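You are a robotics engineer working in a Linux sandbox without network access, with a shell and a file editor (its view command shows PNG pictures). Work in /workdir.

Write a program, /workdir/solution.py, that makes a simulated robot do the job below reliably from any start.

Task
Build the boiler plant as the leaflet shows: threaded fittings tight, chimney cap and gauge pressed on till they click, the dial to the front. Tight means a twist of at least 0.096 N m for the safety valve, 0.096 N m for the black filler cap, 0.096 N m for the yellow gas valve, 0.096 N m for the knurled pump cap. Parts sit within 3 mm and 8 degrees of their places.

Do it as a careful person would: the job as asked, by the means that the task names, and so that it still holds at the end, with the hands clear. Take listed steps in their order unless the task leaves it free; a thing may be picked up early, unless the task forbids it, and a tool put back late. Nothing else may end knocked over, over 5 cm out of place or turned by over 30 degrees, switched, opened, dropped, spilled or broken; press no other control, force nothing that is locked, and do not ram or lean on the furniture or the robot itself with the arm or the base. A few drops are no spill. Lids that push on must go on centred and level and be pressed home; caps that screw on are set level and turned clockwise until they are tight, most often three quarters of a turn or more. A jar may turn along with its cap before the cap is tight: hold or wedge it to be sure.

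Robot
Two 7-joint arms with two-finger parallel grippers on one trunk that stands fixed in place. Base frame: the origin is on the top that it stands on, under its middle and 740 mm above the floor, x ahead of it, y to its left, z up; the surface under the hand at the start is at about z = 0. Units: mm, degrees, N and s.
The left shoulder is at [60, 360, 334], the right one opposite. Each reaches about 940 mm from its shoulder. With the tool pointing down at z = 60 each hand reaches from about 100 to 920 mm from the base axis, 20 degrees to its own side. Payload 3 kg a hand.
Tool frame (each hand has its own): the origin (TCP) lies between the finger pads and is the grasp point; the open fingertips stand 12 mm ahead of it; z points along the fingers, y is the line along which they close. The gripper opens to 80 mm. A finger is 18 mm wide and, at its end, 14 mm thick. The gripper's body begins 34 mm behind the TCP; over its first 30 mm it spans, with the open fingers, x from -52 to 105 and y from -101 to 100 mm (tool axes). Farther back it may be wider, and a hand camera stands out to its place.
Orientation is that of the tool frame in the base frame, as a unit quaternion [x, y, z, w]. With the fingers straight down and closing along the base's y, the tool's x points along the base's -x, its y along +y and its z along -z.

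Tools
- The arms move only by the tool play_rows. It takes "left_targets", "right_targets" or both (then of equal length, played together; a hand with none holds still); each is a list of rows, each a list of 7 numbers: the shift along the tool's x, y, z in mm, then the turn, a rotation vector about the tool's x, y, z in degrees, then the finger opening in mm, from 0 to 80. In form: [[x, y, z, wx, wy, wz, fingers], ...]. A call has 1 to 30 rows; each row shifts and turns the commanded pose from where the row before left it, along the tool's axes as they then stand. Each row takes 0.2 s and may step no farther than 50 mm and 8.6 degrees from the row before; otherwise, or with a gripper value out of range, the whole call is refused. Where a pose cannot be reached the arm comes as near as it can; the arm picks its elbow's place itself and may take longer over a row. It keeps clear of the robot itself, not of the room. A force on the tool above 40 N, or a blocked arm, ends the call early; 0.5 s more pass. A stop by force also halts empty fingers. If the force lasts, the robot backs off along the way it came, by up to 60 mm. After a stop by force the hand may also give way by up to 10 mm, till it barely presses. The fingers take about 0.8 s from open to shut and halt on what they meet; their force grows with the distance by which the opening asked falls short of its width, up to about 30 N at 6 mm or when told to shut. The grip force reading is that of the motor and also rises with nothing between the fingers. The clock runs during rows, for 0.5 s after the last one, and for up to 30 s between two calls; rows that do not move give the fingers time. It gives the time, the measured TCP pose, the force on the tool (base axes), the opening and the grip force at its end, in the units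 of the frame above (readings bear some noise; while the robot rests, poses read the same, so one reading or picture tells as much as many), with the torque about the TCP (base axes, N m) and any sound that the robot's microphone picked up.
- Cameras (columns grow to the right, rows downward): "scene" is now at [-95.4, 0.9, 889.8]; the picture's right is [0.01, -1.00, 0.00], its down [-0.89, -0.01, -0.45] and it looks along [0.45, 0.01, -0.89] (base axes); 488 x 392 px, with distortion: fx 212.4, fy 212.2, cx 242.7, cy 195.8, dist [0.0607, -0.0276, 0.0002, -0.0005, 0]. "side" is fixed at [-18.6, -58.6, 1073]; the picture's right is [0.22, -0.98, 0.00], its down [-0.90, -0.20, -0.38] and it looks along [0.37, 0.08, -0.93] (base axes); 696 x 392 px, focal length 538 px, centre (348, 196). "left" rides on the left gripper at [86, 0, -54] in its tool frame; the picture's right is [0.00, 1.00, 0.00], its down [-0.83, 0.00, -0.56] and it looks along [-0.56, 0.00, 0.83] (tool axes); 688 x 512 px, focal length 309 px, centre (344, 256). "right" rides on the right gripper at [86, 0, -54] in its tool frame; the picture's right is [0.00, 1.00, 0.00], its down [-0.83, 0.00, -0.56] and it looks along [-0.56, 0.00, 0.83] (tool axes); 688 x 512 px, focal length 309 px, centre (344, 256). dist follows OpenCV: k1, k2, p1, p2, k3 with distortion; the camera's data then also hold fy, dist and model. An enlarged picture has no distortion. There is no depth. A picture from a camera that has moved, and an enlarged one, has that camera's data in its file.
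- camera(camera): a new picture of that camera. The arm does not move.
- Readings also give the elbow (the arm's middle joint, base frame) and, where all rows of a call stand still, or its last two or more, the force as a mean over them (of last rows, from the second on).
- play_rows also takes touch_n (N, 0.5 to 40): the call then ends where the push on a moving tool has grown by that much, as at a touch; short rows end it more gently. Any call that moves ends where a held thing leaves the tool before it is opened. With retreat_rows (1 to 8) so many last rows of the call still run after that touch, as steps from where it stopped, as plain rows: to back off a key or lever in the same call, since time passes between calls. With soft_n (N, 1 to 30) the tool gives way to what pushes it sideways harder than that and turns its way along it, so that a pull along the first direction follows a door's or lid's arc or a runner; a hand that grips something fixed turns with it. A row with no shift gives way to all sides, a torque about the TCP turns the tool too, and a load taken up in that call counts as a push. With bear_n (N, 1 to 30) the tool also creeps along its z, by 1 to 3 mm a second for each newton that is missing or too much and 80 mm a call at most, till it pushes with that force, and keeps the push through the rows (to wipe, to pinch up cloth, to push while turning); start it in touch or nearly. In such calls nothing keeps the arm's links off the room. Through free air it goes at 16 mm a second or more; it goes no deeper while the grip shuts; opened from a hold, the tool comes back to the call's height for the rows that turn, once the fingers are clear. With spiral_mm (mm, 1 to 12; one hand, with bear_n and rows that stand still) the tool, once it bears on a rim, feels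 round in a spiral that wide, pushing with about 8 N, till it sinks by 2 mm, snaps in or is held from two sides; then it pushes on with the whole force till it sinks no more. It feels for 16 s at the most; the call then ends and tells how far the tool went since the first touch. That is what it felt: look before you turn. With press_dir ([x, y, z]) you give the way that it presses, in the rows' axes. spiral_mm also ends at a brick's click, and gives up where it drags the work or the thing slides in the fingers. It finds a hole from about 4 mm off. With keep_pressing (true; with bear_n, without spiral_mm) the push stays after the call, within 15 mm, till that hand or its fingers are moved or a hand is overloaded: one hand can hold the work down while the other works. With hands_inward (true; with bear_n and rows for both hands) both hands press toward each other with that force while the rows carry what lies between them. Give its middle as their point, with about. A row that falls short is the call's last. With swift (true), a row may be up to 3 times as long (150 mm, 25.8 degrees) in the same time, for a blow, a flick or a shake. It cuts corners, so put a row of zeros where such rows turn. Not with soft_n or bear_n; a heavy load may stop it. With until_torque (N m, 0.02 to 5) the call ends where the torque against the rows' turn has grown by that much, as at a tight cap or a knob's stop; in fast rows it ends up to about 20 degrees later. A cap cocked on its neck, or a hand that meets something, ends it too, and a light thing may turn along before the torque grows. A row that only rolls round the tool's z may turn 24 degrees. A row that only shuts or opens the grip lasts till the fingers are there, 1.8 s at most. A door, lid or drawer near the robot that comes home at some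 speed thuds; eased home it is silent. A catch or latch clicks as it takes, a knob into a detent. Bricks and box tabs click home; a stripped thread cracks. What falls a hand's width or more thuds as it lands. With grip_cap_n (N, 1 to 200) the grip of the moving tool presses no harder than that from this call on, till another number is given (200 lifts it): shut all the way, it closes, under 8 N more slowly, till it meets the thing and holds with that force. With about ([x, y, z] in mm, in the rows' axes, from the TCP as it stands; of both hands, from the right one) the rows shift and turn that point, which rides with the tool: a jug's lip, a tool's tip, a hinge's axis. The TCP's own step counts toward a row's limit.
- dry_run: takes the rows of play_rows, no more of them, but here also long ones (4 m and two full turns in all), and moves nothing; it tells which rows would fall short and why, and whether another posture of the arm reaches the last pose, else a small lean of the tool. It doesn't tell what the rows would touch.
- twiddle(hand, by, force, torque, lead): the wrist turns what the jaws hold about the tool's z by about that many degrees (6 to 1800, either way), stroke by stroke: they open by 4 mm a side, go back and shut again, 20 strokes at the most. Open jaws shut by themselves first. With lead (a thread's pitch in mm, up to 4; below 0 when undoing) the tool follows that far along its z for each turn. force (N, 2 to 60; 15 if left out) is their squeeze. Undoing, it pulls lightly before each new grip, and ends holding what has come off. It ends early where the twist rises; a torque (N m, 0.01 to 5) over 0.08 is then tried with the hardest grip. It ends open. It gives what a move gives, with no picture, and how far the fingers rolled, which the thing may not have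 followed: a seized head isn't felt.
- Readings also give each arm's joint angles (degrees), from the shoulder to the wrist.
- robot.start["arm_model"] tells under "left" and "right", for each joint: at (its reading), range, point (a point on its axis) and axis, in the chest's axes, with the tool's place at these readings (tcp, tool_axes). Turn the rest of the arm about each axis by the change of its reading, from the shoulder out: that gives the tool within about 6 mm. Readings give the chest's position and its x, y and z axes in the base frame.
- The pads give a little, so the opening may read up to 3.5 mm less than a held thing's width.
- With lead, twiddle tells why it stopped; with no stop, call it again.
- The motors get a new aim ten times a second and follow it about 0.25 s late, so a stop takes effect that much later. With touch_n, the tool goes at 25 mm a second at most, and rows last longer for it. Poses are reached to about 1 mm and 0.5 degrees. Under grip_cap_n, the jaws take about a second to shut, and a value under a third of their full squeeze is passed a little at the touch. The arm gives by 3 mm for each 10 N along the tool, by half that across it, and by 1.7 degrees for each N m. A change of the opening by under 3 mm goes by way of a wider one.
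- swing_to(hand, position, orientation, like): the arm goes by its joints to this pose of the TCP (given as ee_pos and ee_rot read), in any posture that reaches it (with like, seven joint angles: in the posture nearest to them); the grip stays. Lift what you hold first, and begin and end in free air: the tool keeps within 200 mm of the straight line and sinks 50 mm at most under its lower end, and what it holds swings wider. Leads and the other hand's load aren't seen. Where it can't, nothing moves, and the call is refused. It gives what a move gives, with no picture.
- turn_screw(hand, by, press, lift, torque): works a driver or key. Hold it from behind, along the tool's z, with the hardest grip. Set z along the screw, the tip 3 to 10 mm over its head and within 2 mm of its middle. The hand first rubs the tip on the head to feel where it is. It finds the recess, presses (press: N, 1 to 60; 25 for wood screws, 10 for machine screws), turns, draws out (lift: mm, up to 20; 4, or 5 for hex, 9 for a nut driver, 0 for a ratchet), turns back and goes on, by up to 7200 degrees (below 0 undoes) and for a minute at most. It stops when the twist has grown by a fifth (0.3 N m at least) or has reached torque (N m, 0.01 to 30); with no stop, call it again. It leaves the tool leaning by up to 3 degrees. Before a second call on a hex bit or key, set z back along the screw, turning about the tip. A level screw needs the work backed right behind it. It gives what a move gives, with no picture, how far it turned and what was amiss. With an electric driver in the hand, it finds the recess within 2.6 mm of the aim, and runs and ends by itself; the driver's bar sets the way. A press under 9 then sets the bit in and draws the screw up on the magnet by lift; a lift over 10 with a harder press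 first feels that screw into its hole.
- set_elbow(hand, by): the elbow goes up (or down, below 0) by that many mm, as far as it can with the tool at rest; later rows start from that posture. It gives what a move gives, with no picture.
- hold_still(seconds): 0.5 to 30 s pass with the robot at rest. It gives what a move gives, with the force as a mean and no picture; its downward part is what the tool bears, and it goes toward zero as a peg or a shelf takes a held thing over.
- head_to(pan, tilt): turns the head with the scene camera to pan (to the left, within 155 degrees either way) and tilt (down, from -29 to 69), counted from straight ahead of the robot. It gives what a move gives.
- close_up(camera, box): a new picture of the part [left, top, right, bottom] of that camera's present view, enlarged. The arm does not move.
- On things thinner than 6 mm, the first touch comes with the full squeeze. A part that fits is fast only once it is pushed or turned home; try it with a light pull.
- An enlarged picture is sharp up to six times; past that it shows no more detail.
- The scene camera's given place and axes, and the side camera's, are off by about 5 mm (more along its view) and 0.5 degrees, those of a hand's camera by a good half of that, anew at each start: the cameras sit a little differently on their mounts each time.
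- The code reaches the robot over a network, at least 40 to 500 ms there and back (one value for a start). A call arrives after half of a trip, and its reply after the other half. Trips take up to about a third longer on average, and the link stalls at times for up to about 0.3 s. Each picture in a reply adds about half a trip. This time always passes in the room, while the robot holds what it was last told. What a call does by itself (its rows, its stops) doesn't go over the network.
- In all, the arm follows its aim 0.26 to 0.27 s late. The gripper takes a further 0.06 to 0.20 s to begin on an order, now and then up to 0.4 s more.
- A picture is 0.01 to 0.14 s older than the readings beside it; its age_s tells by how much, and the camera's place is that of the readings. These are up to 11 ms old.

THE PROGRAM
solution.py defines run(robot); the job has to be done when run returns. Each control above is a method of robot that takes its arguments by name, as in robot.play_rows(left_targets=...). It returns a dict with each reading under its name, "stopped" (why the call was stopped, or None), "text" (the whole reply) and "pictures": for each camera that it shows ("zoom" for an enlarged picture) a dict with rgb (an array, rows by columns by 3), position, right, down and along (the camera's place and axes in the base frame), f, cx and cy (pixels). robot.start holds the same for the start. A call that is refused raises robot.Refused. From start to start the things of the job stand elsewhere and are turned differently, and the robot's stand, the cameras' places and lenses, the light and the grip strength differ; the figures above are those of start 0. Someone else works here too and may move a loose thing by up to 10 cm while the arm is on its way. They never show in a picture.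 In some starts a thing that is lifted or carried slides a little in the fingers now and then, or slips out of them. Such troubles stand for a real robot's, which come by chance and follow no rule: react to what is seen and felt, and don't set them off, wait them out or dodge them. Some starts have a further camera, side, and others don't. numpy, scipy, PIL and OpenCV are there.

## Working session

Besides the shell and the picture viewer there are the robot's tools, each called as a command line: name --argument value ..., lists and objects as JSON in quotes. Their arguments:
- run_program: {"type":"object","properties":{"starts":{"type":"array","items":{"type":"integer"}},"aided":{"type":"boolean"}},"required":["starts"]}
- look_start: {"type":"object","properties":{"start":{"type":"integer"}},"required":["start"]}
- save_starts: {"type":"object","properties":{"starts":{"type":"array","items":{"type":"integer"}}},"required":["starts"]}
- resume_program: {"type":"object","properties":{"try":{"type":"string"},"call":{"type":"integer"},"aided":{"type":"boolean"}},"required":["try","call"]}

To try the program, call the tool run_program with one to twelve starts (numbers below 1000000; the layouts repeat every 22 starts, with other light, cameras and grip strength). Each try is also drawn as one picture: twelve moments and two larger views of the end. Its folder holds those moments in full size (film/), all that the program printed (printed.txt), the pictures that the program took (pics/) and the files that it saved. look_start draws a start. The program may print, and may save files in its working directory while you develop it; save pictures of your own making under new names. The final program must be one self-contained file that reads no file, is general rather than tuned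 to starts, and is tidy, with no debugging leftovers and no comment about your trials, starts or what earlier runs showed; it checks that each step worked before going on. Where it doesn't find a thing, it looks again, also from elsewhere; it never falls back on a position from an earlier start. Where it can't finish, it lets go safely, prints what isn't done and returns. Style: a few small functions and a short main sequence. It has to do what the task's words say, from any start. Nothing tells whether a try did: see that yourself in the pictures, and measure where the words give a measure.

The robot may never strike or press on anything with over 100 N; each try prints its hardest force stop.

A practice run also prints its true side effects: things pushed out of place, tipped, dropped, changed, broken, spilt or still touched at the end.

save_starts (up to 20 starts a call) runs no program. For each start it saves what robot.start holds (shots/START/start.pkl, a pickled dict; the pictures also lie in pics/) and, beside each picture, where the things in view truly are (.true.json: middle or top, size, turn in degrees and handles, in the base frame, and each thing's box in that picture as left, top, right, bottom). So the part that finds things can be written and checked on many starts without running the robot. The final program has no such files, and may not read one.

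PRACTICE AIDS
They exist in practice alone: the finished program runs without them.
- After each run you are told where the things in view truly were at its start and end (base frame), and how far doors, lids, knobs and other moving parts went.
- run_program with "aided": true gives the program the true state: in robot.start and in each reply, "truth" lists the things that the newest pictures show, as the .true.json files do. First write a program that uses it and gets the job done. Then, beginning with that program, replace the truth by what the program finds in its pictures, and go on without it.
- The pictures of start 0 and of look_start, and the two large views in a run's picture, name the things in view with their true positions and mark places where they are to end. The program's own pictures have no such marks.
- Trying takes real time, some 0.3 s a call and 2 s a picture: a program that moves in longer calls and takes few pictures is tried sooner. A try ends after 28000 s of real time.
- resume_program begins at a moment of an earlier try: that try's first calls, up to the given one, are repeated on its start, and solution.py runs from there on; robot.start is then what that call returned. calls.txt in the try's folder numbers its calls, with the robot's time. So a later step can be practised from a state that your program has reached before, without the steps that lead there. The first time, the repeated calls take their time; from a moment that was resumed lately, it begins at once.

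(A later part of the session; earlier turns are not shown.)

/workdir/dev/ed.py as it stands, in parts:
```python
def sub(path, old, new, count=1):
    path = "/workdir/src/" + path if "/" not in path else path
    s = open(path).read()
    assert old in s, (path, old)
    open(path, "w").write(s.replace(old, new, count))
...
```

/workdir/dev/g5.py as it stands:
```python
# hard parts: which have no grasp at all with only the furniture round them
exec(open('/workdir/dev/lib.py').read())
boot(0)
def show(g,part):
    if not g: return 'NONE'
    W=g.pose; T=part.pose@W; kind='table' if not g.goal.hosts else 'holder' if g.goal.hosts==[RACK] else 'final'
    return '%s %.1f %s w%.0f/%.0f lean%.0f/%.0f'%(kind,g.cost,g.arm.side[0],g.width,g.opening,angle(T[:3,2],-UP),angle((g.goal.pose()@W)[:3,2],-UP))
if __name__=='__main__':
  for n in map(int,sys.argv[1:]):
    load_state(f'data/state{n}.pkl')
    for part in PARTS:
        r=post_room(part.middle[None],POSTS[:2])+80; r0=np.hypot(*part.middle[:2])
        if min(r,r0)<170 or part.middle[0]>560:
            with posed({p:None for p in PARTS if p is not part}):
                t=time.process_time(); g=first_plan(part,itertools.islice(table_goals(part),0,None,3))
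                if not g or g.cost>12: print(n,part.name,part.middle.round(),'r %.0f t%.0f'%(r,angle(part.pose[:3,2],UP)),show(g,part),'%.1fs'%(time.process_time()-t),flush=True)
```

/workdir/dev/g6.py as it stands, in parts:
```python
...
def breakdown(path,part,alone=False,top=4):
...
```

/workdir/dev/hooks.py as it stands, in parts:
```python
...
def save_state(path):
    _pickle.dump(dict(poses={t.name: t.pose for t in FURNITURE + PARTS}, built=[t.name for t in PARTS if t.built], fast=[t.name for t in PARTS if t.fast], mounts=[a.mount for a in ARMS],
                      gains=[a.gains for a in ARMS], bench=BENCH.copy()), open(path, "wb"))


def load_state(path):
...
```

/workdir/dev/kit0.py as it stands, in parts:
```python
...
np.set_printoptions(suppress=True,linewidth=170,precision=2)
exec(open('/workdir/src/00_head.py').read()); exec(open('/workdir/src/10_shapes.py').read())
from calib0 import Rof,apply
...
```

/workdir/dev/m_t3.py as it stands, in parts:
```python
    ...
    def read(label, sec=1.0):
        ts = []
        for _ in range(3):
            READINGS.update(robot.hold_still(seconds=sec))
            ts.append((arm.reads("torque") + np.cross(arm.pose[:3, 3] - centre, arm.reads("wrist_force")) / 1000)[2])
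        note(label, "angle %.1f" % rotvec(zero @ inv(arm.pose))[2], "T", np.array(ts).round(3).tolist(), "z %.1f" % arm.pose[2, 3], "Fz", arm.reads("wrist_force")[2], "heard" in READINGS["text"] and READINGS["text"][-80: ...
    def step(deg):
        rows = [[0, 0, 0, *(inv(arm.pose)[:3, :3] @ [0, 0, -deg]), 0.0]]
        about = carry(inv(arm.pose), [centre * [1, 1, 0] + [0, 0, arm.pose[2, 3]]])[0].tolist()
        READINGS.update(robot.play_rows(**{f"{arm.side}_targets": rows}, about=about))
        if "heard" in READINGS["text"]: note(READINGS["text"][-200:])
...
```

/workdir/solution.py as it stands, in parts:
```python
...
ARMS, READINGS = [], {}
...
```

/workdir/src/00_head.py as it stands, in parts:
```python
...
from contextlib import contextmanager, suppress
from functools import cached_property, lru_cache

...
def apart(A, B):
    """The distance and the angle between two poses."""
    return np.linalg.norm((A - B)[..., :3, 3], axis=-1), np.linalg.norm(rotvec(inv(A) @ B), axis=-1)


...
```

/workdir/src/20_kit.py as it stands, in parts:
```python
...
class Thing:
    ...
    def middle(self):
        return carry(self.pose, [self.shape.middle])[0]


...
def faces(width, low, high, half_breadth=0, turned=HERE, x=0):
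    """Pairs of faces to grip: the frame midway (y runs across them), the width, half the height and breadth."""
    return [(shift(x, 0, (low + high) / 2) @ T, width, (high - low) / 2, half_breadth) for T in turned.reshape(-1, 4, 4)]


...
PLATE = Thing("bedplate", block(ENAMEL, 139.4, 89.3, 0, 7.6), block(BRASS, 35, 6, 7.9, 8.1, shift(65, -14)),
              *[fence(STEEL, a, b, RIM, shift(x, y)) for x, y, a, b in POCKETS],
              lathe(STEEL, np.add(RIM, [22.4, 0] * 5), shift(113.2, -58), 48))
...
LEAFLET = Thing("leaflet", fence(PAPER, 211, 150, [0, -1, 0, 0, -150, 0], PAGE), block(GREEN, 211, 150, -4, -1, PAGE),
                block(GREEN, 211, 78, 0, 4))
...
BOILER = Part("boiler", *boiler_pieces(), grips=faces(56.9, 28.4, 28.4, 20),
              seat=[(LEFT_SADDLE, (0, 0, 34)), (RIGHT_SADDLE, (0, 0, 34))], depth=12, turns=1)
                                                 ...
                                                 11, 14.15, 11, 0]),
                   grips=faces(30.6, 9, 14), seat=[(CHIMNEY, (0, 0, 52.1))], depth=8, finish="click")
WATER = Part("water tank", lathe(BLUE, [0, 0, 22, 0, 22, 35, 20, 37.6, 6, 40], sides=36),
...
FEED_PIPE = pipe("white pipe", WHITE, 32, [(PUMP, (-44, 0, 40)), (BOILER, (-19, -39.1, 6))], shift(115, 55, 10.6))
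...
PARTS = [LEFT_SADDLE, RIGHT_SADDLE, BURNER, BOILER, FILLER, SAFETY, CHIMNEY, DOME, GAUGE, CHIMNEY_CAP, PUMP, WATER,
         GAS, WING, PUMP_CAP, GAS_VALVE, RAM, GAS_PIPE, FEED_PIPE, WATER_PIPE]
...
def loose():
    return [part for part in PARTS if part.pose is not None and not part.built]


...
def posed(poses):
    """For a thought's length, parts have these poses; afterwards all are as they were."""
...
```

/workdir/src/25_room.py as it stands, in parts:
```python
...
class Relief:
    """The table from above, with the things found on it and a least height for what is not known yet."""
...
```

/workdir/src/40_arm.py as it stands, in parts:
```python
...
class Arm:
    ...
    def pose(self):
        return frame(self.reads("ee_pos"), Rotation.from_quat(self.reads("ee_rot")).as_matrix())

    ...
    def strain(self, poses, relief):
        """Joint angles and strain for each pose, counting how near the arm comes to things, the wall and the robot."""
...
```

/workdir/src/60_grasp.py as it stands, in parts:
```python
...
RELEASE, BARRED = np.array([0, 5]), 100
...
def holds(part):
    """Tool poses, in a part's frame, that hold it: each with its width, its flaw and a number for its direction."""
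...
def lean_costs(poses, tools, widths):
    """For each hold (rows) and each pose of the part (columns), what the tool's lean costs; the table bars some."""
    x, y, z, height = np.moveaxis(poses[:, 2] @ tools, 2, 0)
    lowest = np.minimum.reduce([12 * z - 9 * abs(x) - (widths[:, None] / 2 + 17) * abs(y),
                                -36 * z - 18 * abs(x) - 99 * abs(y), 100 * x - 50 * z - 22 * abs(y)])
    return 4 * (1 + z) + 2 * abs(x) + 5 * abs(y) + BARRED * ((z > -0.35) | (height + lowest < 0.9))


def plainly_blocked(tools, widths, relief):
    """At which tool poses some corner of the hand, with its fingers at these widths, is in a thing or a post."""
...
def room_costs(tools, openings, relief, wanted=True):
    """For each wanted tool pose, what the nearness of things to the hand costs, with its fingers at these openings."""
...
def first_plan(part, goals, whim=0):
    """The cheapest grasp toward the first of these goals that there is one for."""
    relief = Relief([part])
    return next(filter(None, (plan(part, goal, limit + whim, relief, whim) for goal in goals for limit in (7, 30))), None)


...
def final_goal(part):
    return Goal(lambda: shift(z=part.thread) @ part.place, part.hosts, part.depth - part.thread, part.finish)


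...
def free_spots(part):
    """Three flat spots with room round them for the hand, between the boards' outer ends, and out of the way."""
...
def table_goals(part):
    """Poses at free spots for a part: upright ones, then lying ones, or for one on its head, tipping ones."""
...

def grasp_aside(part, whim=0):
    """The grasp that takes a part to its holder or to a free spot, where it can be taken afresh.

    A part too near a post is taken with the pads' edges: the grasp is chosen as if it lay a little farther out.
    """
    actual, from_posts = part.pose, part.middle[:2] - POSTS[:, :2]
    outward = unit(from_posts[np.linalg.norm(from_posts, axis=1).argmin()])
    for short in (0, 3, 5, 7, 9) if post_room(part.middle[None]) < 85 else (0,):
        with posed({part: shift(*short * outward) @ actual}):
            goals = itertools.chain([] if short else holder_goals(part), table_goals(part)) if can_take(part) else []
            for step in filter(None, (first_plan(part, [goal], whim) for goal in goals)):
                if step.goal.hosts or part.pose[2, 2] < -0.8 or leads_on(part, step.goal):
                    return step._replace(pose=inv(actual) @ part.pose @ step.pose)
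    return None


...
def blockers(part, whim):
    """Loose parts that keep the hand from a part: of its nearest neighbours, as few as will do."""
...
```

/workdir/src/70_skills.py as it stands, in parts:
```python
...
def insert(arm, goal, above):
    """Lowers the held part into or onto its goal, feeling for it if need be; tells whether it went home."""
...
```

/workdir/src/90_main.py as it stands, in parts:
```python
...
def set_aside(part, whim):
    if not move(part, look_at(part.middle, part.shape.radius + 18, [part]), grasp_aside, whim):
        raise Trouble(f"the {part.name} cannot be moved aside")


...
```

```bash
cd /workdir; cat dev/hooks.py; cat dev/g1.py; cat dev/g8.py; cat dev/lib.py; cat build.sh; cat dev/ev.sh
```

```text
# dev hooks
import resource as _resource, time as _time, pickle as _pickle, os as _os
np.set_printoptions(suppress=True, linewidth=200, precision=2)
_SEEN = Counter(); _T0 = _time.time(); _LOG = []; _COUNT = [0]; QUIET = False


def note(*words):
    text = " ".join(("%.2f" % w) if isinstance(w, (float, np.floating)) else str(w) for w in words)
    if _os.path.basename(_os.getcwd()) == "workdir":
        if not QUIET: print(text)
        return
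    with open("log.txt", "a") as f:
        f.write("[%4d cpu%4d t%6.1f] %s\n" % (_time.time() - _T0, _time.process_time(), READINGS.get("time", 0), text))


def keep_view(view):
    _os.makedirs("views", exist_ok=True)
    view.number = _COUNT[0]; _COUNT[0] += 1
    d = {k: v for k, v in view.__dict__.items() if k not in ("arm", "rgb", "robot_parts", "colours")}
    d["parts"] = [([PALM, FINGER, WRIST].index(s), p) for s, p in view.robot_parts]
    d.update(side=view.arm.side, png=cv2.imencode(".png", view.rgb, [cv2.IMWRITE_PNG_COMPRESSION, 1])[1], mount=view.arm.mount,
             world={t.name: t.pose for t in FURNITURE + PARTS}, load=[(a.side, a.load and a.load.name, a.hold, a.pose) for a in ARMS])
    _pickle.dump(d, open("views/%04d.pkl" % view.number, "wb"))
    note("view", view.number, view.arm.side, "f", int(view.f), view.eye)


def save_state(path):
    _pickle.dump(dict(poses={t.name: t.pose for t in FURNITURE + PARTS}, built=[t.name for t in PARTS if t.built], fast=[t.name for t in PARTS if t.fast], mounts=[a.mount for a in ARMS],
                      gains=[a.gains for a in ARMS], bench=BENCH.copy()), open(path, "wb"))


def load_state(path):
    d = _pickle.load(open(path, "rb"))
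    for t in FURNITURE + PARTS:
        t.pose, t.built, t.fast = d["poses"].get(t.name), t.name in d["built"], t.name in d.get("fast", [])
    for a, m, g in zip(ARMS, d["mounts"], d["gains"]):
        a.mount, a.gains = m, g
    BENCH[:] = d["bench"]


class Counted:
    def __init__(self, robot):
        self.robot, self.start, self.count, self.Refused = robot, robot.start, 0, robot.Refused

    def __getattr__(self, name):
        def call(**kw):
            self.count += 1
            return getattr(self.robot, name)(**kw)
        return call


def off(part, pose):
    """Error of a part against a pose, for the log."""
    d = inv(pose) @ part.pose
    return "d%s tilt %.1f yaw %.1f" % (d[:3, 3].round(2), angle(d[:3, 2], UP), rotvec(d)[2])


def note_play(arm, rows, options):
    extra = [l for l in READINGS["text"].splitlines() if not l.startswith(("time", "left_", "right_", "chest", "head", "stopped", "left joints", "right joints"))]
    text = " ".join([READINGS["stopped"] or ""] + extra)
    for a, b in (("(the readings are from after the stop)", ""), ("the commanded pose is now the measured one", ""), ("the commanded pose now lies on the row's line, as far along as the tool got", ""), ("the force on the tool changed by as much as was asked", "touch"), ("stopped in ", ""), (" (left hand)", ""), (" (right hand)", "")):
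        text = text.replace(a, b)
    note("  play", arm.side[0], len(rows), options or "", arm.pose[:3, 3], "F", arm.reads("wrist_force"), "T", arm.reads("torque"), "w", arm.reads("opening"), text)


def note_dry(arm, reply, last, rows, pull):
    if "short" in reply:
        note("DRY", arm.side, rows, pull, last[:3, 3].round(), reply[reply.index("("):][:150].replace("the arm would ", "").replace("short by ", ""))


def checkpoint(part):
    _os.makedirs("states", exist_ok=True)
    count = getattr(ARMS[0].robot, "count", 0)
    save_state("states/%d.pkl" % count)
    note("CHECKPOINT", count, part and part.name, part and part.built, "rss", _resource.getrusage(0).ru_maxrss // 1024)
    _SEEN[part] += 1
    if part is BOILER and part.built and _os.path.exists("/workdir/omit") and not _SEEN["omitted"]:
        _SEEN["omitted"] = 1
        n = int(_os.getcwd().split("start")[-1].split("_")[0]) % 22
        omit = [p for p in (FILLER, SAFETY, CHIMNEY, DOME, GAUGE, CHIMNEY_CAP, GAS_VALVE) if (n, p) not in ((4, DOME), (15, SAFETY))]
        for p in omit:
            for tag in ("real", "ghost"):
                if tag == "ghost":
                    if p is GAS_VALVE:
                        continue
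                    p.pose = p.place
                clone = Thing.__new__(Thing)
                clone.name, clone.shape, clone.pose, clone.twins = tag + p.name, p.shape, p.pose, p.twins
                FURNITURE.append(clone)
            PARTS.remove(p)
    if _os.path.exists("/workdir/limits"):
        most, minutes = map(int, open("/workdir/limits").read().split())
        if part and not part.built and _SEEN[part] > most or _time.time() - _T0 > 60 * minutes:
            raise Trouble("dev limit")
        if part and not part.built and _SEEN[part] == most:
            note("GIVEUP", part.name)
            part.built = True


def resume(robot):
    """Dev: /workdir/resume.txt names a state file for resumed tries; /workdir/skip skips the survey where it is known."""
    n = int(_os.getcwd().split("start")[-1].split("_")[0])
    if robot.start["time"] > 1:
        path = [l.strip() for l in open("/workdir/resume.txt") if f"start{n}/" in l][-1]
        robot.count = int(path.split("/")[-1][:-4])
        load_state("/workdir/" + path)
        for a in ARMS:
            a.opening = float(a.reads("opening"))
        return True
    if _os.path.exists("/workdir/skip") and _os.path.exists(f"/workdir/data/state{n}.pkl"):
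        load_state(f"/workdir/data/state{n}.pkl")
        return True
    return False


def MARGIN_TEST(arm, grasp, start, centre, turned):
    if not _os.path.exists("/workdir/margin"):
        return
    for level in (0.14, 0.17, 0.2, 0.25):
        arm.grip(grasp.opening)
        arm.follow(arc(nudge(start, [0, 0, 0, 0, 0, -turned], centre), centre, -turned))
        arm.grip(0)
        stopped = arm.follow(arc(arm.pose, centre, min(grasp.stroke, 30)), until_torque=level)
        turned = rotvec(start @ inv(arm.pose))[2]
        note("margin", level, bool(stopped), turned, arm.reads("grip_force"))
        if not stopped:
            break
# kinematic rehearsal of the build on surveyed layouts
exec(open('/workdir/dev/lib.py').read())
boot(0); QUIET=True
LOG=[]
def look_at(*a,**k): return []
def check_plant(): pass
def checkpoint(p): pass
def sits(part,views): return all(h is PLATE or h.built for h in part.hosts) and apart(frame(part.pose[:3,3]),frame(part.place[:3,3]))[0]<6 and part.pose[2,2]>.99
def show(g,part):
    W=g.pose; T=part.pose@W; kind='T' if not g.goal.hosts else 'H' if g.goal.hosts==[RACK] else ''
    return '%s%s:%.0f%s'%(part.name.replace(' ','_'),kind and '>'+kind,g.cost,g.arm.side[0])
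def move(part,views,choose_grasp,whim):
    g=None
    for more in range(0,8,3):
        g=choose_grasp(part,whim+more//3)
        break
    if not g: LOG.append('NOGRASP-'+part.name.replace(' ','_')); return None
    if g.cost>10 or g.goal.hosts!=part.hosts: LOG.append(show(g,part))
    tw,_=stance(g.arm,part,inv(g.pose),g.width,g.goal,Relief([part]))
    part.pose=g.goal.pose()@tw
    part.fast=part.finish=='click' and g.goal.hosts==part.hosts
    MOVES[0]+=1
    return g
def tighten(part,views,whim):
    g=turning_grasp(part,whim)
    if not g: LOG.append('NOTURN-'+part.name); raise Trouble('x')
    LOG.append('(%s %d/%.0f)'%(part.name[:3],g.stroke,g.cost)); part.fast=True; part.pose=part.place
for n in map(int,sys.argv[1:]):
    load_state(f'data/state{n}.pkl'); LOG.clear(); MOVES=[0]; t=time.process_time()
    try: build()
    except Trouble as e: LOG.append('FAILED '+str(e))
    out=[k+('x%d'%len(list(g)) if 0 else '') for k,g in itertools.groupby(LOG)]
    print(n,'moves',MOVES[0],'cpu %.0f'%(time.process_time()-t),' '.join(out),flush=True)
exec(open("/workdir/dev/g6.py").read().rsplit("if __name__",1)[0])
load_state('runs/026_start0/states/159.pkl'); part=FEED_PIPE
print('take',bool(can_take(part)),'spots',list(free_spots(part)),'holder',len(holder_goals(part)))
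for g in list(table_goals(part))[::3]:
    s=first_plan(part,[g]); print(g.pose()[:3,3].round(),g.pose()[2,2].round(),show(s,part), s and show(leads_on(part,g),part))
load_state('data/state5.pkl'); part=CHIMNEY_CAP
for p in PARTS[:PARTS.index(part)]: p.pose=p.place; p.built=True
print(part.middle,part.pose[:3,2],'take',bool(can_take(part)),'spots',list(free_spots(part)))
for g in list(table_goals(part))[::3]:
    s=first_plan(part,[g]); print(g.pose()[:3,3].round(),g.pose()[2,2].round(),show(s,part), s and show(leads_on(part,g),part))
save_state('tmp/s5.pkl'); breakdown('tmp/s5.pkl',part)
import glob, sys, pickle, json, time
sys.path.insert(0,'/workdir/dev')
from mont import *
for _f in sorted(glob.glob('/workdir/src/*.py'))+['/workdir/dev/hooks.py']: exec(compile(open(_f).read(),_f,'exec'))
class Fake:
    def __init__(s,n=0): s.start=pickle.load(open(f'/workdir/shots/{n}/start.pkl','rb'))
def boot(n=0):
    r=Fake(n); READINGS.update(r.start); ARMS[:]=[Arm(r,'left'),Arm(r,'right')]; return r
BY={t.name:t for t in FURNITURE+PARTS}
def load_view(path):
    d=pickle.load(open(path,'rb')); v=View.__new__(View); v.__dict__.update(d); v.rgb=cv2.imdecode(d['png'],1); del v.png
    v.arm=ARMS[d['side']=='right']; return v
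def load_views(run): return [load_view(p) for p in sorted(glob.glob(run+'/views/*.pkl'))]
_lv=load_view
def load_view(path):
    v=_lv(path)
    if hasattr(v,'parts'): v.robot_parts=[([PALM,FINGER,WRIST][k],p) for k,p in v.parts]
    else:
        v.robot_parts=[(PALM,v.hand)]+[(FINGER,p) for p in v.hand@finger_poses(v.opening)]
        v.arm_balls=np.concatenate([v.beside,POST_BALLS])
    return v
TRUE={'boiler bedplate':PLATE,'ceramic burner':BURNER,'copper boiler':BOILER,'steam dome':DOME,'black chimney':CHIMNEY,'red gas tank':GAS,'blue water tank':WATER,'hand pump':PUMP,'wing valve':WING,'pump ram':RAM,'yellow gas pipe':GAS_PIPE,'white feed pipe':FEED_PIPE,'blue water pipe':WATER_PIPE,'safety valve':SAFETY,'black filler cap':FILLER,'boiler saddle':LEFT_SADDLE}
def truth(n):
    out={}
    for f in glob.glob(f'/workdir/shots/{n%22}/pics/*.true.json'):
        for t in json.load(open(f))['things']:
            if t['name'] not in TRUE: continue
            th=TRUE[t['name']]
            if th is LEFT_SADDLE and th in out and out[th]['centre']!=t['centre']: th=RIGHT_SADDLE
            out[th]=t
    return out
def true_pose(th,t): return frame(t['centre'])@turn('z',t['yaw'])@frame(-th.shape.middle)
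def reset():
    BENCH[:]=[[70,-680],[725,760]]
    for t in FURNITURE+PARTS: t.pose=None
    for a in ARMS: a.mount=HERE
def draw(v,things=None,k=1):
    im=cv2.resize(v.rgb,None,fx=k,fy=k,interpolation=cv2.INTER_CUBIC) if k!=1 else v.rgb.copy()
    for t in things or standing():
        p,*_=visible_outline(t,v,2000)
        for u in (v.project(carry(t.pose,p))+.5)*k-.5: cv2.circle(im,tuple(int(round(x*8)) for x in u),4,(0,255,255),-1,16,3)
    return im
def crop(v,p,rad,things=None,px=200,tag=''):
    u=v.project(np.array([p],float))[0]; z=px/2/(rad*v.f/np.linalg.norm(p-v.eye))
    M=np.array([[-z,0,px/2+z*u[0]],[0,-z,px/2+z*u[1]]]); im=cv2.convertScaleAbs(cv2.warpAffine(v.rgb,M,(px,px),flags=cv2.INTER_CUBIC),alpha=1.25)
    for t in things or []:
        q,*_=visible_outline(t,v,600)
        if len(q):
            for w in v.project(carry(t.pose,q))@M[:,:2].T+M[:,2]: cv2.circle(im,tuple(int(round(x*8)) for x in w),4,(0,255,255),-1,16,3)
    return label(im,tag) if tag else im
RUNS={0:'013_start0',2:'013_start2',**{n:f'014_start{n}' for n in (1,3,4,5,6,7,8,9,10,15,18,19)}}
def gainmap(v,m):
    g=GAINS[m][v.colours].reshape(v.rgb.shape[:2]); im=np.stack([np.clip(-g,0,1)*160,np.clip(g,0,1)*255,(v.colours.reshape(g.shape)>=COVERED*HUE_COUNT.prod())*120],-1)
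    return (im*.75+v.rgb*.25).astype('u1')
#!/bin/bash
# build.sh [extra file]: dev build with hooks; build.sh final: tidy build
cd /workdir
if [ "$1" = final ]; then cat src/*.py | python3 dev/strip.py > solution.py
else cat src/*.py dev/hooks.py $1 > solution.py; fi
python3 -m py_compile solution.py && wc -l solution.py
#!/bin/bash
# ev.sh run [from] [to] [width]: events only (sim time range)
sed -E 's/np.float64//g; s/^\[ *([0-9]+) cpu *[0-9]+ t *([0-9]+)\.[0-9]\]/\2/; s/array//g; s/\[ +/[/g; s/  +/ /g' /workdir/runs/$1/log.txt | awk -v a=${2:-0} -v b=${3:-99999} '$1>=a && $1<=b' | grep -E "GIVEUP|PLAN|TROUBLE|SITS NOT|SEARCHED|CHECK plate|DRY|margin|crack|thud|NOGRASP|left the|blocked|spiral [a-z]|CHECKPOINT [0-9]+ None" | sed -E 's/ play . [0-9]+ .* w [0-9.]+ / STOP /; s/\[[^]]*\] lean/lean/; s/board with holders/H/; s/is not where it was/LOST/' | cut -c1-${4:-110}
```

```bash
cd /workdir; export OMP_NUM_THREADS=1 OPENBLAS_NUM_THREADS=1; cat dev/g6.py; cat > dev/g9.py <<'E'
exec(open("/workdir/dev/g6.py").read().rsplit("if __name__",1)[0])
load_state('runs/026_start0/states/159.pkl'); part=FEED_PIPE
print(part.pose.round(2), part.middle)
widths, flaws, kinds, tools = holds(part)
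print(len(tools), kinds.max())
g=next(table_goals(part)); print(g.pose().round(1))
both=(part.pose@part.twins, g.pose()@part.twins)
leans=[lean_costs(p,tools,widths) for p in both]
tot=flaws+leans[0].min(1)+leans[1].min(1)
o=np.argsort(tot)[:15]
for k in o: print(k,widths[k],flaws[k].round(1),leans[0][k].round(1),leans[1][k].round(1),tools[k][:3,3].round(1),tools[k][:3,2].round(2),tools[k][:3,1].round(2))
print((tot<60).sum())
E
time python3 dev/g9.py
```

```text
exec(open('/workdir/dev/g5.py').read().split("if __name__")[0])
def breakdown(path,part,alone=False,top=4):
    load_state(path)
    if angle(part.pose[:3,2],UP)<4: part.pose=frame(part.middle)@turn('z',rotvec(part.pose)[2])@frame(-part.shape.middle)
    with posed({p:None for p in PARTS if p is not part and alone}):
        for p in PARTS[:PARTS.index(part)]*alone: p.pose=p.place
        relief=Relief([part])
        twins=turn("z", np.degrees(np.arctan2(part.pose[2, 1], part.pose[2, 0])) * part.round) @ part.twins
        widths,flaws,kinds,tools=holds(part); poses=part.pose@twins
        lean=lean_costs(poses,tools,widths); k,t=np.nonzero(lean<BARRED); T=poses[t]@tools[k]
        print(path,part.name,len(tools),'holds',len(k),'poses', part.middle, part.pose[:3,0], part.pose[:3,2])
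        pr=np.array([post_room(carry(T[i],hand_points(widths[k[i]]+7)))-POST_GAP for i in range(len(T))])
        rf=np.array([relief.room(T[i:i+1],finger_points(widths[k[i]]+7))[0] for i in range(len(T))]); rb=relief.room(T,SWEPT_POINTS)
        for arm in ARMS:
            ang,s0=arm.solve(T); _,s=arm.strain(T,relief)
            tot=s+flaws[k]+lean[k,t]+np.maximum(3-pr,0)*3+np.maximum(2-np.minimum(rf,rb),0)*10
            for i in np.argsort(tot)[:top]: print(' ',arm.side[0],'tot %.1f ik %.1f strain %.1f post %.1f fing %.1f body %.1f flaw %.1f w %.0f lean %.0f'%(tot[i],s0[i],s[i],pr[i],rf[i],rb[i],flaws[k[i]],widths[k[i]],angle(T[i,:3,2],-UP)),T[i,:3,3].round(),T[i,:3,0].round(1))
        t=time.process_time(); print('   =>',show(next_grasp(part,0),part),'%.0fs'%(time.process_time()-t))
if __name__=='__main__':
    for a in sys.argv[1:]:
        p,n,*alone=a.split(':'); breakdown(p,BY[n.replace('_',' ')],bool(alone))
[[  -0.37    0.03    0.93  483.11]
 [   0.93    0.01    0.37 -206.22]
 [  -0.      1.     -0.04   17.12]
 [   0.      0.      0.      1.  ]] [ 502.58 -198.48   16.38]
28862 1709
[[   1.     0.     0.   560. ]
 [   0.     1.     0.  -452.2]
 [   0.     0.     1.     0. ]
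 [   0.     0.     0.     1. ]]
24874 11.4 2.4 [108.5   1.7] [3.7 3.7] [32.   0.5 15.3] [ 0.    0.87 -0.5 ] [ 1. -0.  0.]
25556 11.4 2.4 [  1.7 108.5] [3.7 3.7] [32.  -0.5 15.3] [-0.   -0.87 -0.5 ] [-1.  0.  0.]
25573 11.4 2.4 [  1.4 108.5] [4.1 4.1] [32.  -0.2 15.3] [-0.   -0.91 -0.42] [-1.  0.  0.]
24856 11.4 2.4 [108.5   1.4] [4.1 4.1] [32.   0.2 15.3] [ 0.    0.91 -0.42] [ 1. -0.  0.]
25555 11.4 2.5 [  1.7 108.5] [3.7 3.7] [32.   0.9 16.1] [-0.   -0.87 -0.5 ] [-1.  0.  0.]
24873 11.4 2.5 [108.5   1.7] [3.7 3.7] [32.  -0.9 16.1] [ 0.    0.87 -0.5 ] [ 1. -0.  0.]
25572 11.4 2.6 [  1.4 108.5] [4.1 4.1] [32.   1.3 16. ] [-0.   -0.91 -0.42] [-1.  0.  0.]
24855 11.4 2.6 [108.5   1.4] [4.1 4.1] [32.  -1.3 16. ] [ 0.    0.91 -0.42] [ 1. -0.  0.]
25580 11.4 2.6 [  1.4 108.5] [4.1 4.1] [32.   0.6 17.5] [-0.   -0.91 -0.42] [-1.  0.  0.]
24849 11.4 2.6 [108.5   1.4] [4.1 4.1] [32.  -0.6 17.5] [ 0.    0.91 -0.42] [ 1. -0.  0.]
25554 11.4 2.8 [  1.7 108.5] [3.7 3.7] [32.   2.4 16.9] [-0.   -0.87 -0.5 ] [-1.  0.  0.]
24872 11.4 2.8 [108.5   1.7] [3.7 3.7] [32.  -2.4 16.9] [ 0.    0.87 -0.5 ] [ 1. -0.  0.]
25571 11.4 2.8 [  1.4 108.5] [4.1 4.1] [32.   2.8 16.7] [-0.   -0.91 -0.42] [-1.  0.  0.]
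24854 11.4 2.8 [108.5   1.4] [4.1 4.1] [32.  -2.8 16.7] [ 0.    0.91 -0.42] [ 1. -0.  0.]
25579 11.4 2.9 [  1.4 108.5] [4.1 4.1] [32.   2.1 18.2] [-0.   -0.91 -0.42] [-1.  0.  0.]
280
real	0m2.140s
user	0m1.940s
sys	0m0.196s
```

```bash
cd /workdir; export OMP_NUM_THREADS=1 OPENBLAS_NUM_THREADS=1; cat > dev/g9.py <<'E'
exec(open("/workdir/dev/g6.py").read().rsplit("if __name__",1)[0])
load_state('runs/026_start0/states/159.pkl'); part=FEED_PIPE
print([ (p.name,p.middle.round()) for p in loose()])
print(list(free_spots(part)))
gs=list(table_goals(part))
for g in gs[24:48:2]:
    with posed({part:g.pose()}):
        t=time.process_time()
        r=[first_plan(part,[u]) for u in itertools.islice(table_goals(part),0,24,1)]
        print(g.pose()[:3,3].round(), g.pose()[:3,2].round(1), ' '.join('%.0f'%x.cost if x else '-' for x in r), '%.0fs'%(time.process_time()-t))
E
time python3 dev/g9.py
```

```text
[('right saddle', array([161., 153.,  23.])), ('burner', array([328., 330.,  34.])), ('boiler', array([480., 321.,  46.])), ('filler cap', array([ 268., -334.,   20.])), ('safety valve', array([ 378., -474.,   22.])), ('chimney', array([271., 190.,  40.])), ('dome', array([ 153., -151.,   15.])), ('gauge', array([ 303., -229.,   39.])), ('chimney cap', array([ 271., -415.,   17.])), ('pump', array([405., 351.,  35.])), ('water tank', array([168., 247.,  25.])), ('gas tank', array([356., 454.,  31.])), ('wing valve', array([ 177., -284.,   10.])), ('pump cap', array([ 338., -390.,   23.])), ('gas valve', array([ 315., -288.,   27.])), ('pump ram', array([ 386., -352.,   33.])), ('yellow pipe', array([229., -17.,  21.])), ('white pipe', array([ 503., -198.,   16.])), ('blue pipe', array([ 486., -315.,   21.]))]
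[array([ 560.  , -452.24,    0.  ], dtype=float32), array([ 215.  , -122.24,    0.  ], dtype=float32), array([260.  , 447.76,   0.  ], dtype=float32)]
[ 560. -431.    7.] [ 0. -1.  0.] - - - - - - - - - - - - - - - - - - - - - - - - 4s
[ 539. -452.    7.] [ 1. -0.  0.] - - - - - - - - - - - - - - - - - - - - - - - - 2s
[ 560. -473.    7.] [0. 1. 0.] - - - - - - - - - - - - - - - - - - - - - - - - 2s
[ 581. -452.    7.] [-1.  0.  0.] - - - - - - - - - - - - - - - - - - - - - - - - 1s
[ 215. -101.    7.] [ 0. -1.  0.] - - - - - - - - - - - - - - - - - - - - - - - - 1s
[ 194. -122.    7.] [ 1. -0.  0.] - - - - - - - - - - - - - - - - - - - - - - - - 2s
[ 215. -143.    7.] [0. 1. 0.] - - - - - - - - - - - - - - - - - - - - - - - - 2s
[ 236. -122.    7.] [-1.  0.  0.] - - - - - - - - - - - - - - - - - - - - - - - - 1s
[260. 469.   7.] [ 0. -1.  0.] - - - - - - - - - - - - - - - - - - - - - - - - 2s
[239. 448.   7.] [ 1. -0.  0.] - - - - - - - - - - - - - - - - - - - - - - - - 1s
[260. 427.   7.] [0. 1. 0.] - - - - - - - - - - - - - - - - - - - - - - - - 1s
[281. 448.   7.] [-1.  0.  0.] - - - - - - - - - - - - - - - - - - - - - - - - 1s
real	0m20.701s
user	0m20.411s
sys	0m0.280s
```

```bash
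cd /workdir; export OMP_NUM_THREADS=1 OPENBLAS_NUM_THREADS=1; cat > dev/g9.py <<'E'
exec(open("/workdir/dev/g6.py").read().rsplit("if __name__",1)[0])
load_state('runs/026_start0/states/159.pkl'); part=FEED_PIPE
gs=list(table_goals(part))
widths, flaws, kinds, tools = holds(part)
for g in (gs[34],gs[38]):
  with posed({part:g.pose()}):
    print(part.pose.round(1))
    u=gs[8]; relief=Relief([part])
    both=(part.pose@part.twins, u.pose()@part.twins)
    leans=[lean_costs(p,tools,widths) for p in both]
    tot=flaws+leans[0].min(1)+leans[1].min(1)
    o=np.argsort(tot)[:10]; print((tot<60).sum())
    for k in o:
        T=both[0]@tools[k]; U=both[1]@tools[k]
        print(k,widths[k],flaws[k].round(1),leans[0][k].round(1),leans[1][k].round(1),tools[k][:3,3].round(1),tools[k][:3,2].round(2),tools[k][:3,1].round(2),
          'room',room_costs(T,[widths[k]+7],relief).round(1),room_costs(U,widths[k]+RELEASE,relief).round(1),'strain',[a.strain(T,relief)[1].round() for a in ARMS],[a.strain(U,relief)[1].round() for a in ARMS])
E
time python3 dev/g9.py
```

```text
[[   0.    -0.     1.   194. ]
 [   1.     0.    -0.  -122.2]
 [   0.     1.     0.     6.6]
 [   0.     0.     0.     1. ]]
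72
25143 11.4 4.5 [107.7   3.7] [1.5 1.5] [32.  -8.3 16.2] [ 0.    0.5  -0.87] [-1.  0.  0.] room [100. 100.] [100. 100.] strain [array([99.,  0.]), array([98.,  0.])] [array([  0., 106.]), array([3., 0.])]
25278 11.4 4.5 [  3.7 107.7] [1.5 1.5] [32.   8.3 16.2] [-0.   -0.5  -0.87] [ 1. -0. -0.] room [100. 100.] [100. 100.] strain [array([  0., 101.]), array([ 0., 96.])] [array([3., 0.]), array([0., 7.])]
25175 11.4 4.8 [107.5   4.1] [1.2 1.2] [32.  -9.3 16.2] [ 0.    0.42 -0.91] [-1.  0.  0.] room [100. 100.] [100. 100.] strain [array([91.,  0.]), array([91.,  0.])] [array([0., 2.]), array([3., 1.])]
25246 11.4 4.8 [  4.1 107.5] [1.2 1.2] [32.   9.3 16.2] [-0.   -0.42 -0.91] [ 1. -0. -0.] room [100. 100.] [100. 100.] strain [array([ 0., 91.]), array([ 0., 88.])] [array([1., 0.]), array([  0., 119.])]
25277 11.4 5.0 [  3.7 107.7] [1.5 1.5] [32.   9.1 17.6] [-0.   -0.5  -0.87] [ 1. -0. -0.] room [100. 100.] [100. 100.] strain [array([  0., 101.]), array([ 0., 96.])] [array([3., 0.]), array([0., 7.])]
25142 11.4 5.0 [107.7   3.7] [1.5 1.5] [32.  -9.1 17.6] [ 0.    0.5  -0.87] [-1.  0.  0.] room [100. 100.] [100. 100.] strain [array([100.,   0.]), array([99.,  0.])] [array([  0., 106.]), array([3., 0.])]
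25099 11.4 5.3 [107.9   3.3] [1.9 1.9] [32.  -9.2 19.1] [ 0.    0.57 -0.82] [-1.  0.  0.] room [100. 100.] [100. 100.] strain [array([109.,   0.]), array([106.,   0.])] [array([  0., 106.]), array([4., 0.])]
25318 11.4 5.3 [  3.3 107.9] [1.9 1.9] [32.   9.2 19.1] [-0.   -0.57 -0.82] [ 1. -0. -0.] room [100. 100.] [100. 100.] strain [array([  0., 196.]), array([  0., 104.])] [array([106.,   2.]), array([ 0., 10.])]
25272 11.4 5.5 [  3.7 107.7] [1.5 1.5] [32.  10.5 16.8] [-0.   -0.5  -0.87] [ 1. -0. -0.] room [100. 100.] [100. 100.] strain [array([  0., 102.]), array([ 0., 97.])] [array([3., 0.]), array([0., 7.])]
25151 11.4 5.5 [107.7   3.7] [1.5 1.5] [ 32.  -10.5  16.8] [ 0.    0.5  -0.87] [-1.  0.  0.] room [100. 100.] [100. 100.] strain [array([100.,   0.]), array([99.,  0.])] [array([  0., 106.]), array([3., 0.])]
[[  -0.     0.    -1.   236. ]
 [  -1.    -0.     0.  -122.2]
 [   0.     1.     0.     6.6]
 [   0.     0.     0.     1. ]]
72
25143 11.4 4.5 [107.7   3.7] [1.5 1.5] [32.  -8.3 16.2] [ 0.    0.5  -0.87] [-1.  0.  0.] room [100. 100.] [100. 100.] strain [array([201.,  19.]), array([202.,  20.])] [array([  0., 106.]), array([3., 0.])]
25278 11.4 4.5 [  3.7 107.7] [1.5 1.5] [32.   8.3 16.2] [-0.   -0.5  -0.87] [ 1. -0. -0.] room [100. 100.] [100. 100.] strain [array([  8., 211.]), array([ 11., 216.])] [array([3., 0.]), array([0., 7.])]
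25175 11.4 4.8 [107.5   4.1] [1.2 1.2] [32.  -9.3 16.2] [ 0.    0.42 -0.91] [-1.  0.  0.] room [100. 100.] [100. 100.] strain [array([194.,  21.]), array([194.,  21.])] [array([0., 2.]), array([3., 1.])]
25246 11.4 4.8 [  4.1 107.5] [1.2 1.2] [32.   9.3 16.2] [-0.   -0.42 -0.91] [ 1. -0. -0.] room [100. 100.] [100. 100.] strain [array([  8., 205.]), array([ 11., 210.])] [array([1., 0.]), array([  0., 119.])]
25277 11.4 5.0 [  3.7 107.7] [1.5 1.5] [32.   9.1 17.6] [-0.   -0.5  -0.87] [ 1. -0. -0.] room [100. 100.] [100. 100.] strain [array([  8., 212.]), array([ 11., 216.])] [array([3., 0.]), array([0., 7.])]
25142 11.4 5.0 [107.7   3.7] [1.5 1.5] [32.  -9.1 17.6] [ 0.    0.5  -0.87] [-1.  0.  0.] room [100. 100.] [100. 100.] strain [array([202.,  20.]), array([202.,  20.])] [array([  0., 106.]), array([3., 0.])]
25099 11.4 5.3 [107.9   3.3] [1.9 1.9] [32.  -9.2 19.1] [ 0.    0.57 -0.82] [-1.  0.  0.] room [100. 100.] [100. 100.] strain [array([210.,  18.]), array([209.,  19.])] [array([  0., 106.]), array([4., 0.])]
25318 11.4 5.3 [  3.3 107.9] [1.9 1.9] [32.   9.2 19.1] [-0.   -0.57 -0.82] [ 1. -0. -0.] room [100. 100.] [100. 100.] strain [array([  8., 218.]), array([ 12., 221.])] [array([106.,   2.]), array([ 0., 10.])]
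25272 11.4 5.5 [  3.7 107.7] [1.5 1.5] [32.  10.5 16.8] [-0.   -0.5  -0.87] [ 1. -0. -0.] room [100. 100.] [100. 100.] strain [array([  8., 212.]), array([ 11., 217.])] [array([3., 0.]), array([0., 7.])]
25151 11.4 5.5 [107.7   3.7] [1.5 1.5] [ 32.  -10.5  16.8] [ 0.    0.5  -0.87] [-1.  0.  0.] room [100. 100.] [100. 100.] strain [array([203.,  20.]), array([203.,  20.])] [array([  0., 106.]), array([3., 0.])]
real	0m2.836s
user	0m2.645s
sys	0m0.188s
```

```bash
cd /workdir; export OMP_NUM_THREADS=1 OPENBLAS_NUM_THREADS=1; cat dev/ed.py; python3 - <<'E'
import sys; sys.path.insert(0,'dev')
from ed import *
sub('src/20_kit.py','grips=faces(30.6, 9, 14), seat','grips=faces(30.6, 9, 14) + faces(26.8, 0.5, 9), seat')
sub('src/60_grasp.py','def grasp_aside(part, whim=0):\n    """The grasp that takes a part to its holder or to a free spot, where it can be taken afresh.','def grasp_aside(part, whim, anyhow=False):\n    """The grasp that takes a part to its holder or to a free spot; unless anyhow, one from which it can go on.')
sub('src/60_grasp.py','if step.goal.hosts or part.pose[2, 2] < -0.8 or leads_on','if anyhow or step.goal.hosts or part.pose[2, 2] < -0.8 or leads_on')
sub('src/90_main.py','[part]), grasp_aside, whim):','[part]), partial(grasp_aside, anyhow=True), whim):')
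sub('src/00_head.py','import cached_property, lru_cache','import cached_property, lru_cache, partial')
E
(python3 dev/g1.py 5 4 0 > tmp/ra.txt 2>&1 &) ; python3 dev/g1.py 12 10 2; sleep 5; cat tmp/ra.txt
```

```text
def sub(path, old, new, count=1):
    path = "/workdir/src/" + path if "/" not in path else path
    s = open(path).read()
    assert old in s, (path, old)
    open(path, "w").write(s.replace(old, new, count))
def cut(path, first, before, new):
    """replace from `first` up to (not including) `before` (None = end)"""
    path = "/workdir/src/" + path if "/" not in path else path
    s = open(path).read()
    i = s.index(first); j = s.index(before, i + 1) if before else len(s)
    open(path, "w").write(s[:i] + new + s[j:])
12 moves 27 cpu 63 gas_valve>H:5l white_pipe>T:4r (fil 105/7) (saf 111/4) NOGRASP-chimney_cap pump>T:25r chimney_cap>T:14l chimney_cap:25r wing_valve:11r pump_cap:11l (pum 18/16) (gas 72/6) pump_ram:16r yellow_pipe>H:17r blue_pipe>T:13r blue_pipe>T:20l
10 moves 23 cpu 46 safety_valve>H:4l left_saddle:11l right_saddle:11r (fil 105/7) (saf 111/4) chimney_cap:11l wing_valve:11r pump_cap:11l (pum 18/17) (gas 78/6) white_pipe:13l blue_pipe>T:17l blue_pipe>H:18r
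2 moves 6 cpu 12 gas_valve>H:7l yellow_pipe>H:3r white_pipe>H:4l left_saddle:13r right_saddle:15l burner:12l NOGRASP-boiler FAILED the boiler could not be fitted
5 moves 25 cpu 58 left_saddle>T:13r safety_valve>H:7r yellow_pipe>H:3l left_saddle:16r boiler:10l (fil 102/7) (saf 111/4) chimney_cap>T:17l chimney_cap>T:11l chimney_cap:15l pump:11l gas_tank:20l wing_valve:11r pump_cap:11l (pum 21/17) (gas 108/5)
4 moves 24 cpu 42 safety_valve>H:4l pump>T:10r gas_valve>H:5l (fil 105/7) (saf 111/4) dome>T:16l chimney_cap:12l wing_valve:11r pump_cap:11l (pum 21/17) (gas 75/6)
```

```bash
cd /workdir; export OMP_NUM_THREADS=1 OPENBLAS_NUM_THREADS=1; cat tmp/ra.txt | tail -1; cat > dev/g9.py <<'E'
exec(open("/workdir/dev/g6.py").read().rsplit("if __name__",1)[0])
load_state('data/state2.pkl')
for p in PARTS[:3]: p.pose=p.place; p.built=True
save_state('tmp/s2.pkl'); breakdown('tmp/s2.pkl',BOILER)
print([(p.name,p.middle.round()) for p in loose() if apart(p.pose,BOILER.pose)[0]<220], PLATE.pose.round(2), LEAFLET.pose[:3,3])
print(blockers(BOILER,0))
E
time python3 dev/g9.py
```

```text
4 moves 24 cpu 42 safety_valve>H:4l pump>T:10r gas_valve>H:5l (fil 105/7) (saf 111/4) dome>T:16l chimney_cap:12l wing_valve:11r pump_cap:11l (pum 21/17) (gas 75/6)
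tmp/s2.pkl boiler 174 holds 34 poses [468.57 451.24  46.63] [ 0.3  -0.96  0.  ] [0. 0. 1.]
  l tot 6.8 ik 0.0 strain 0.0 post 219.7 fing 8.0 body 20.0 flaw 6.5 w 57 lean 5 [476. 455.  50.] [-0.3  1.  -0.1]
  l tot 6.8 ik 0.0 strain 0.0 post 219.7 fing 8.0 body 20.0 flaw 6.5 w 57 lean 5 [476. 455.  50.] [ 0.3 -1.   0.1]
  l tot 7.4 ik 0.0 strain 0.0 post 220.0 fing 8.0 body 20.0 flaw 7.4 w 57 lean 0 [477. 454.  50.] [ 0.3 -1.   0. ]
  l tot 7.4 ik 0.0 strain 0.0 post 220.0 fing 8.0 body 20.0 flaw 7.4 w 57 lean 0 [477. 454.  50.] [-0.3  1.  -0. ]
  r tot 106.7 ik 100.0 strain 100.0 post 219.7 fing 8.0 body 20.0 flaw 6.5 w 57 lean 5 [476. 455.  50.] [ 0.3 -1.   0.1]
  r tot 107.4 ik 100.0 strain 100.0 post 220.0 fing 8.0 body 20.0 flaw 7.4 w 57 lean 0 [477. 454.  50.] [ 0.3 -1.   0. ]
  r tot 107.8 ik 100.0 strain 100.0 post 219.7 fing 8.0 body 20.0 flaw 7.6 w 57 lean 5 [475. 457.  50.] [ 0.3 -1.   0.1]
  r tot 109.9 ik 100.0 strain 100.0 post 219.7 fing 8.0 body 20.0 flaw 9.7 w 57 lean 5 [475. 460.  49.] [ 0.3 -1.   0.1]
   => NONE 0s
[('boiler', array([469., 451.,  47.])), ('pump', array([392., 475.,  35.])), ('gas tank', array([377., 323.,  41.]))] [[  0.93  -0.37   0.   254.38]
 [  0.37   0.93  -0.    99.6 ]
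 [ -0.     0.     1.     0.01]
 [  0.     0.     0.     1.  ]] [612.56 136.51  -0.  ]
[]
real	0m1.932s
user	0m1.714s
sys	0m0.173s
```

```bash
cd /workdir; export OMP_NUM_THREADS=1 OPENBLAS_NUM_THREADS=1; cat > dev/g9.py <<'E'
exec(open("/workdir/dev/g6.py").read().rsplit("if __name__",1)[0])
load_state('tmp/s2.pkl'); part=BOILER
widths, flaws, kinds, tools = holds(part); relief=Relief([part])
u=final_goal(part)
both=(part.pose@part.twins, u.pose()@part.twins)
leans=[lean_costs(p,tools,widths) for p in both]
tot=flaws+leans[0].min(1)+leans[1].min(1)
o=np.argsort(tot)[:8]; print((tot<60).sum())
for k in o:
    T=both[0]@tools[k]; U=both[1]@tools[k]
    print(k,widths[k],flaws[k].round(1),tools[k][:3,3].round(1),tools[k][:3,2].round(2),'pb',plainly_blocked(T,widths[k:k+1],relief),plainly_blocked(U,widths[k:k+1],relief),
          'room',room_costs(T,[widths[k]+7],relief).round(1),room_costs(U,widths[k]+RELEASE,relief).round(1),'strain',[a.strain(T,relief)[1].round() for a in ARMS],[a.strain(U,relief)[1].round() for a in ARMS],U[0,:3,3])
print([(p.name,p.middle.round()) for p in loose() if apart(p.pose,BOILER.place)[0]<220])
E
time python3 dev/g9.py; cat tmp/ra.txt
```

```text
34
20 56.9 6.5 [-0.9  0.  39.2] [ 0.09  0.   -1.  ] pb [False] [False] room [0.6] [0.4] strain [array([0.]), array([100.])] [array([106.]), array([0.])] [236.87 141.06  81.21]
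12 56.9 6.5 [-0.9  0.  39.2] [ 0.09  0.   -1.  ] pb [False] [False] room [0.6] [0.4] strain [array([0.]), array([106.])] [array([106.]), array([0.])] [236.87 141.06  81.21]
29 56.9 7.4 [-0.   0.  39.2] [ 0.  0. -1.] pb [False] [False] room [0.6] [0.4] strain [array([0.]), array([100.])] [array([106.]), array([0.])] [237.75 141.41  81.21]
28 56.9 7.4 [-0.   0.  39.2] [ 0.  0. -1.] pb [False] [False] room [0.6] [0.4] strain [array([0.]), array([106.])] [array([106.]), array([0.])] [237.75 141.41  81.21]
21 56.9 7.6 [-3.7  0.  39. ] [ 0.09  0.   -1.  ] pb [False] [False] room [0.6] [0.4] strain [array([0.]), array([100.])] [array([106.]), array([0.])] [234.33 140.05  80.97]
13 56.9 7.6 [-3.7  0.  39. ] [ 0.09  0.   -1.  ] pb [False] [False] room [0.6] [0.4] strain [array([0.]), array([106.])] [array([106.]), array([0.])] [234.33 140.05  80.97]
14 56.9 9.7 [-6.4  0.  38.7] [ 0.09  0.   -1.  ] pb [False] [False] room [0.6] [0.4] strain [array([0.]), array([106.])] [array([106.]), array([0.])] [231.79 139.04  80.73]
22 56.9 9.7 [-6.4  0.  38.7] [ 0.09  0.   -1.  ] pb [False] [False] room [0.6] [0.4] strain [array([0.]), array([100.])] [array([106.]), array([0.])] [231.79 139.04  80.73]
[('chimney', array([272., 302.,  41.])), ('gas valve', array([312., 143.,  24.])), ('yellow pipe', array([259.,  46.,  29.])), ('white pipe', array([291., -23.,  21.]))]
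5 moves 25 cpu 58 left_saddle>T:13r safety_valve>H:7r yellow_pipe>H:3l left_saddle:16r boiler:10l (fil 102/7) (saf 111/4) chimney_cap>T:17l chimney_cap>T:11l chimney_cap:15l pump:11l gas_tank:20l wing_valve:11r pump_cap:11l (pum 21/17) (gas 108/5)
4 moves 24 cpu 42 safety_valve>H:4l pump>T:10r gas_valve>H:5l (fil 105/7) (saf 111/4) dome>T:16l chimney_cap:12l wing_valve:11r pump_cap:11l (pum 21/17) (gas 75/6)
0 moves 23 cpu 40 gas_valve>H:5l yellow_pipe>T:22r white_pipe>H:6l left_saddle:13l (fil 105/7) (saf 111/4) chimney_cap:12l wing_valve:14l pump_cap:11l (pum 24/17) (gas 75/6) blue_pipe:13l
real	0m1.223s
user	0m1.030s
sys	0m0.192s
```

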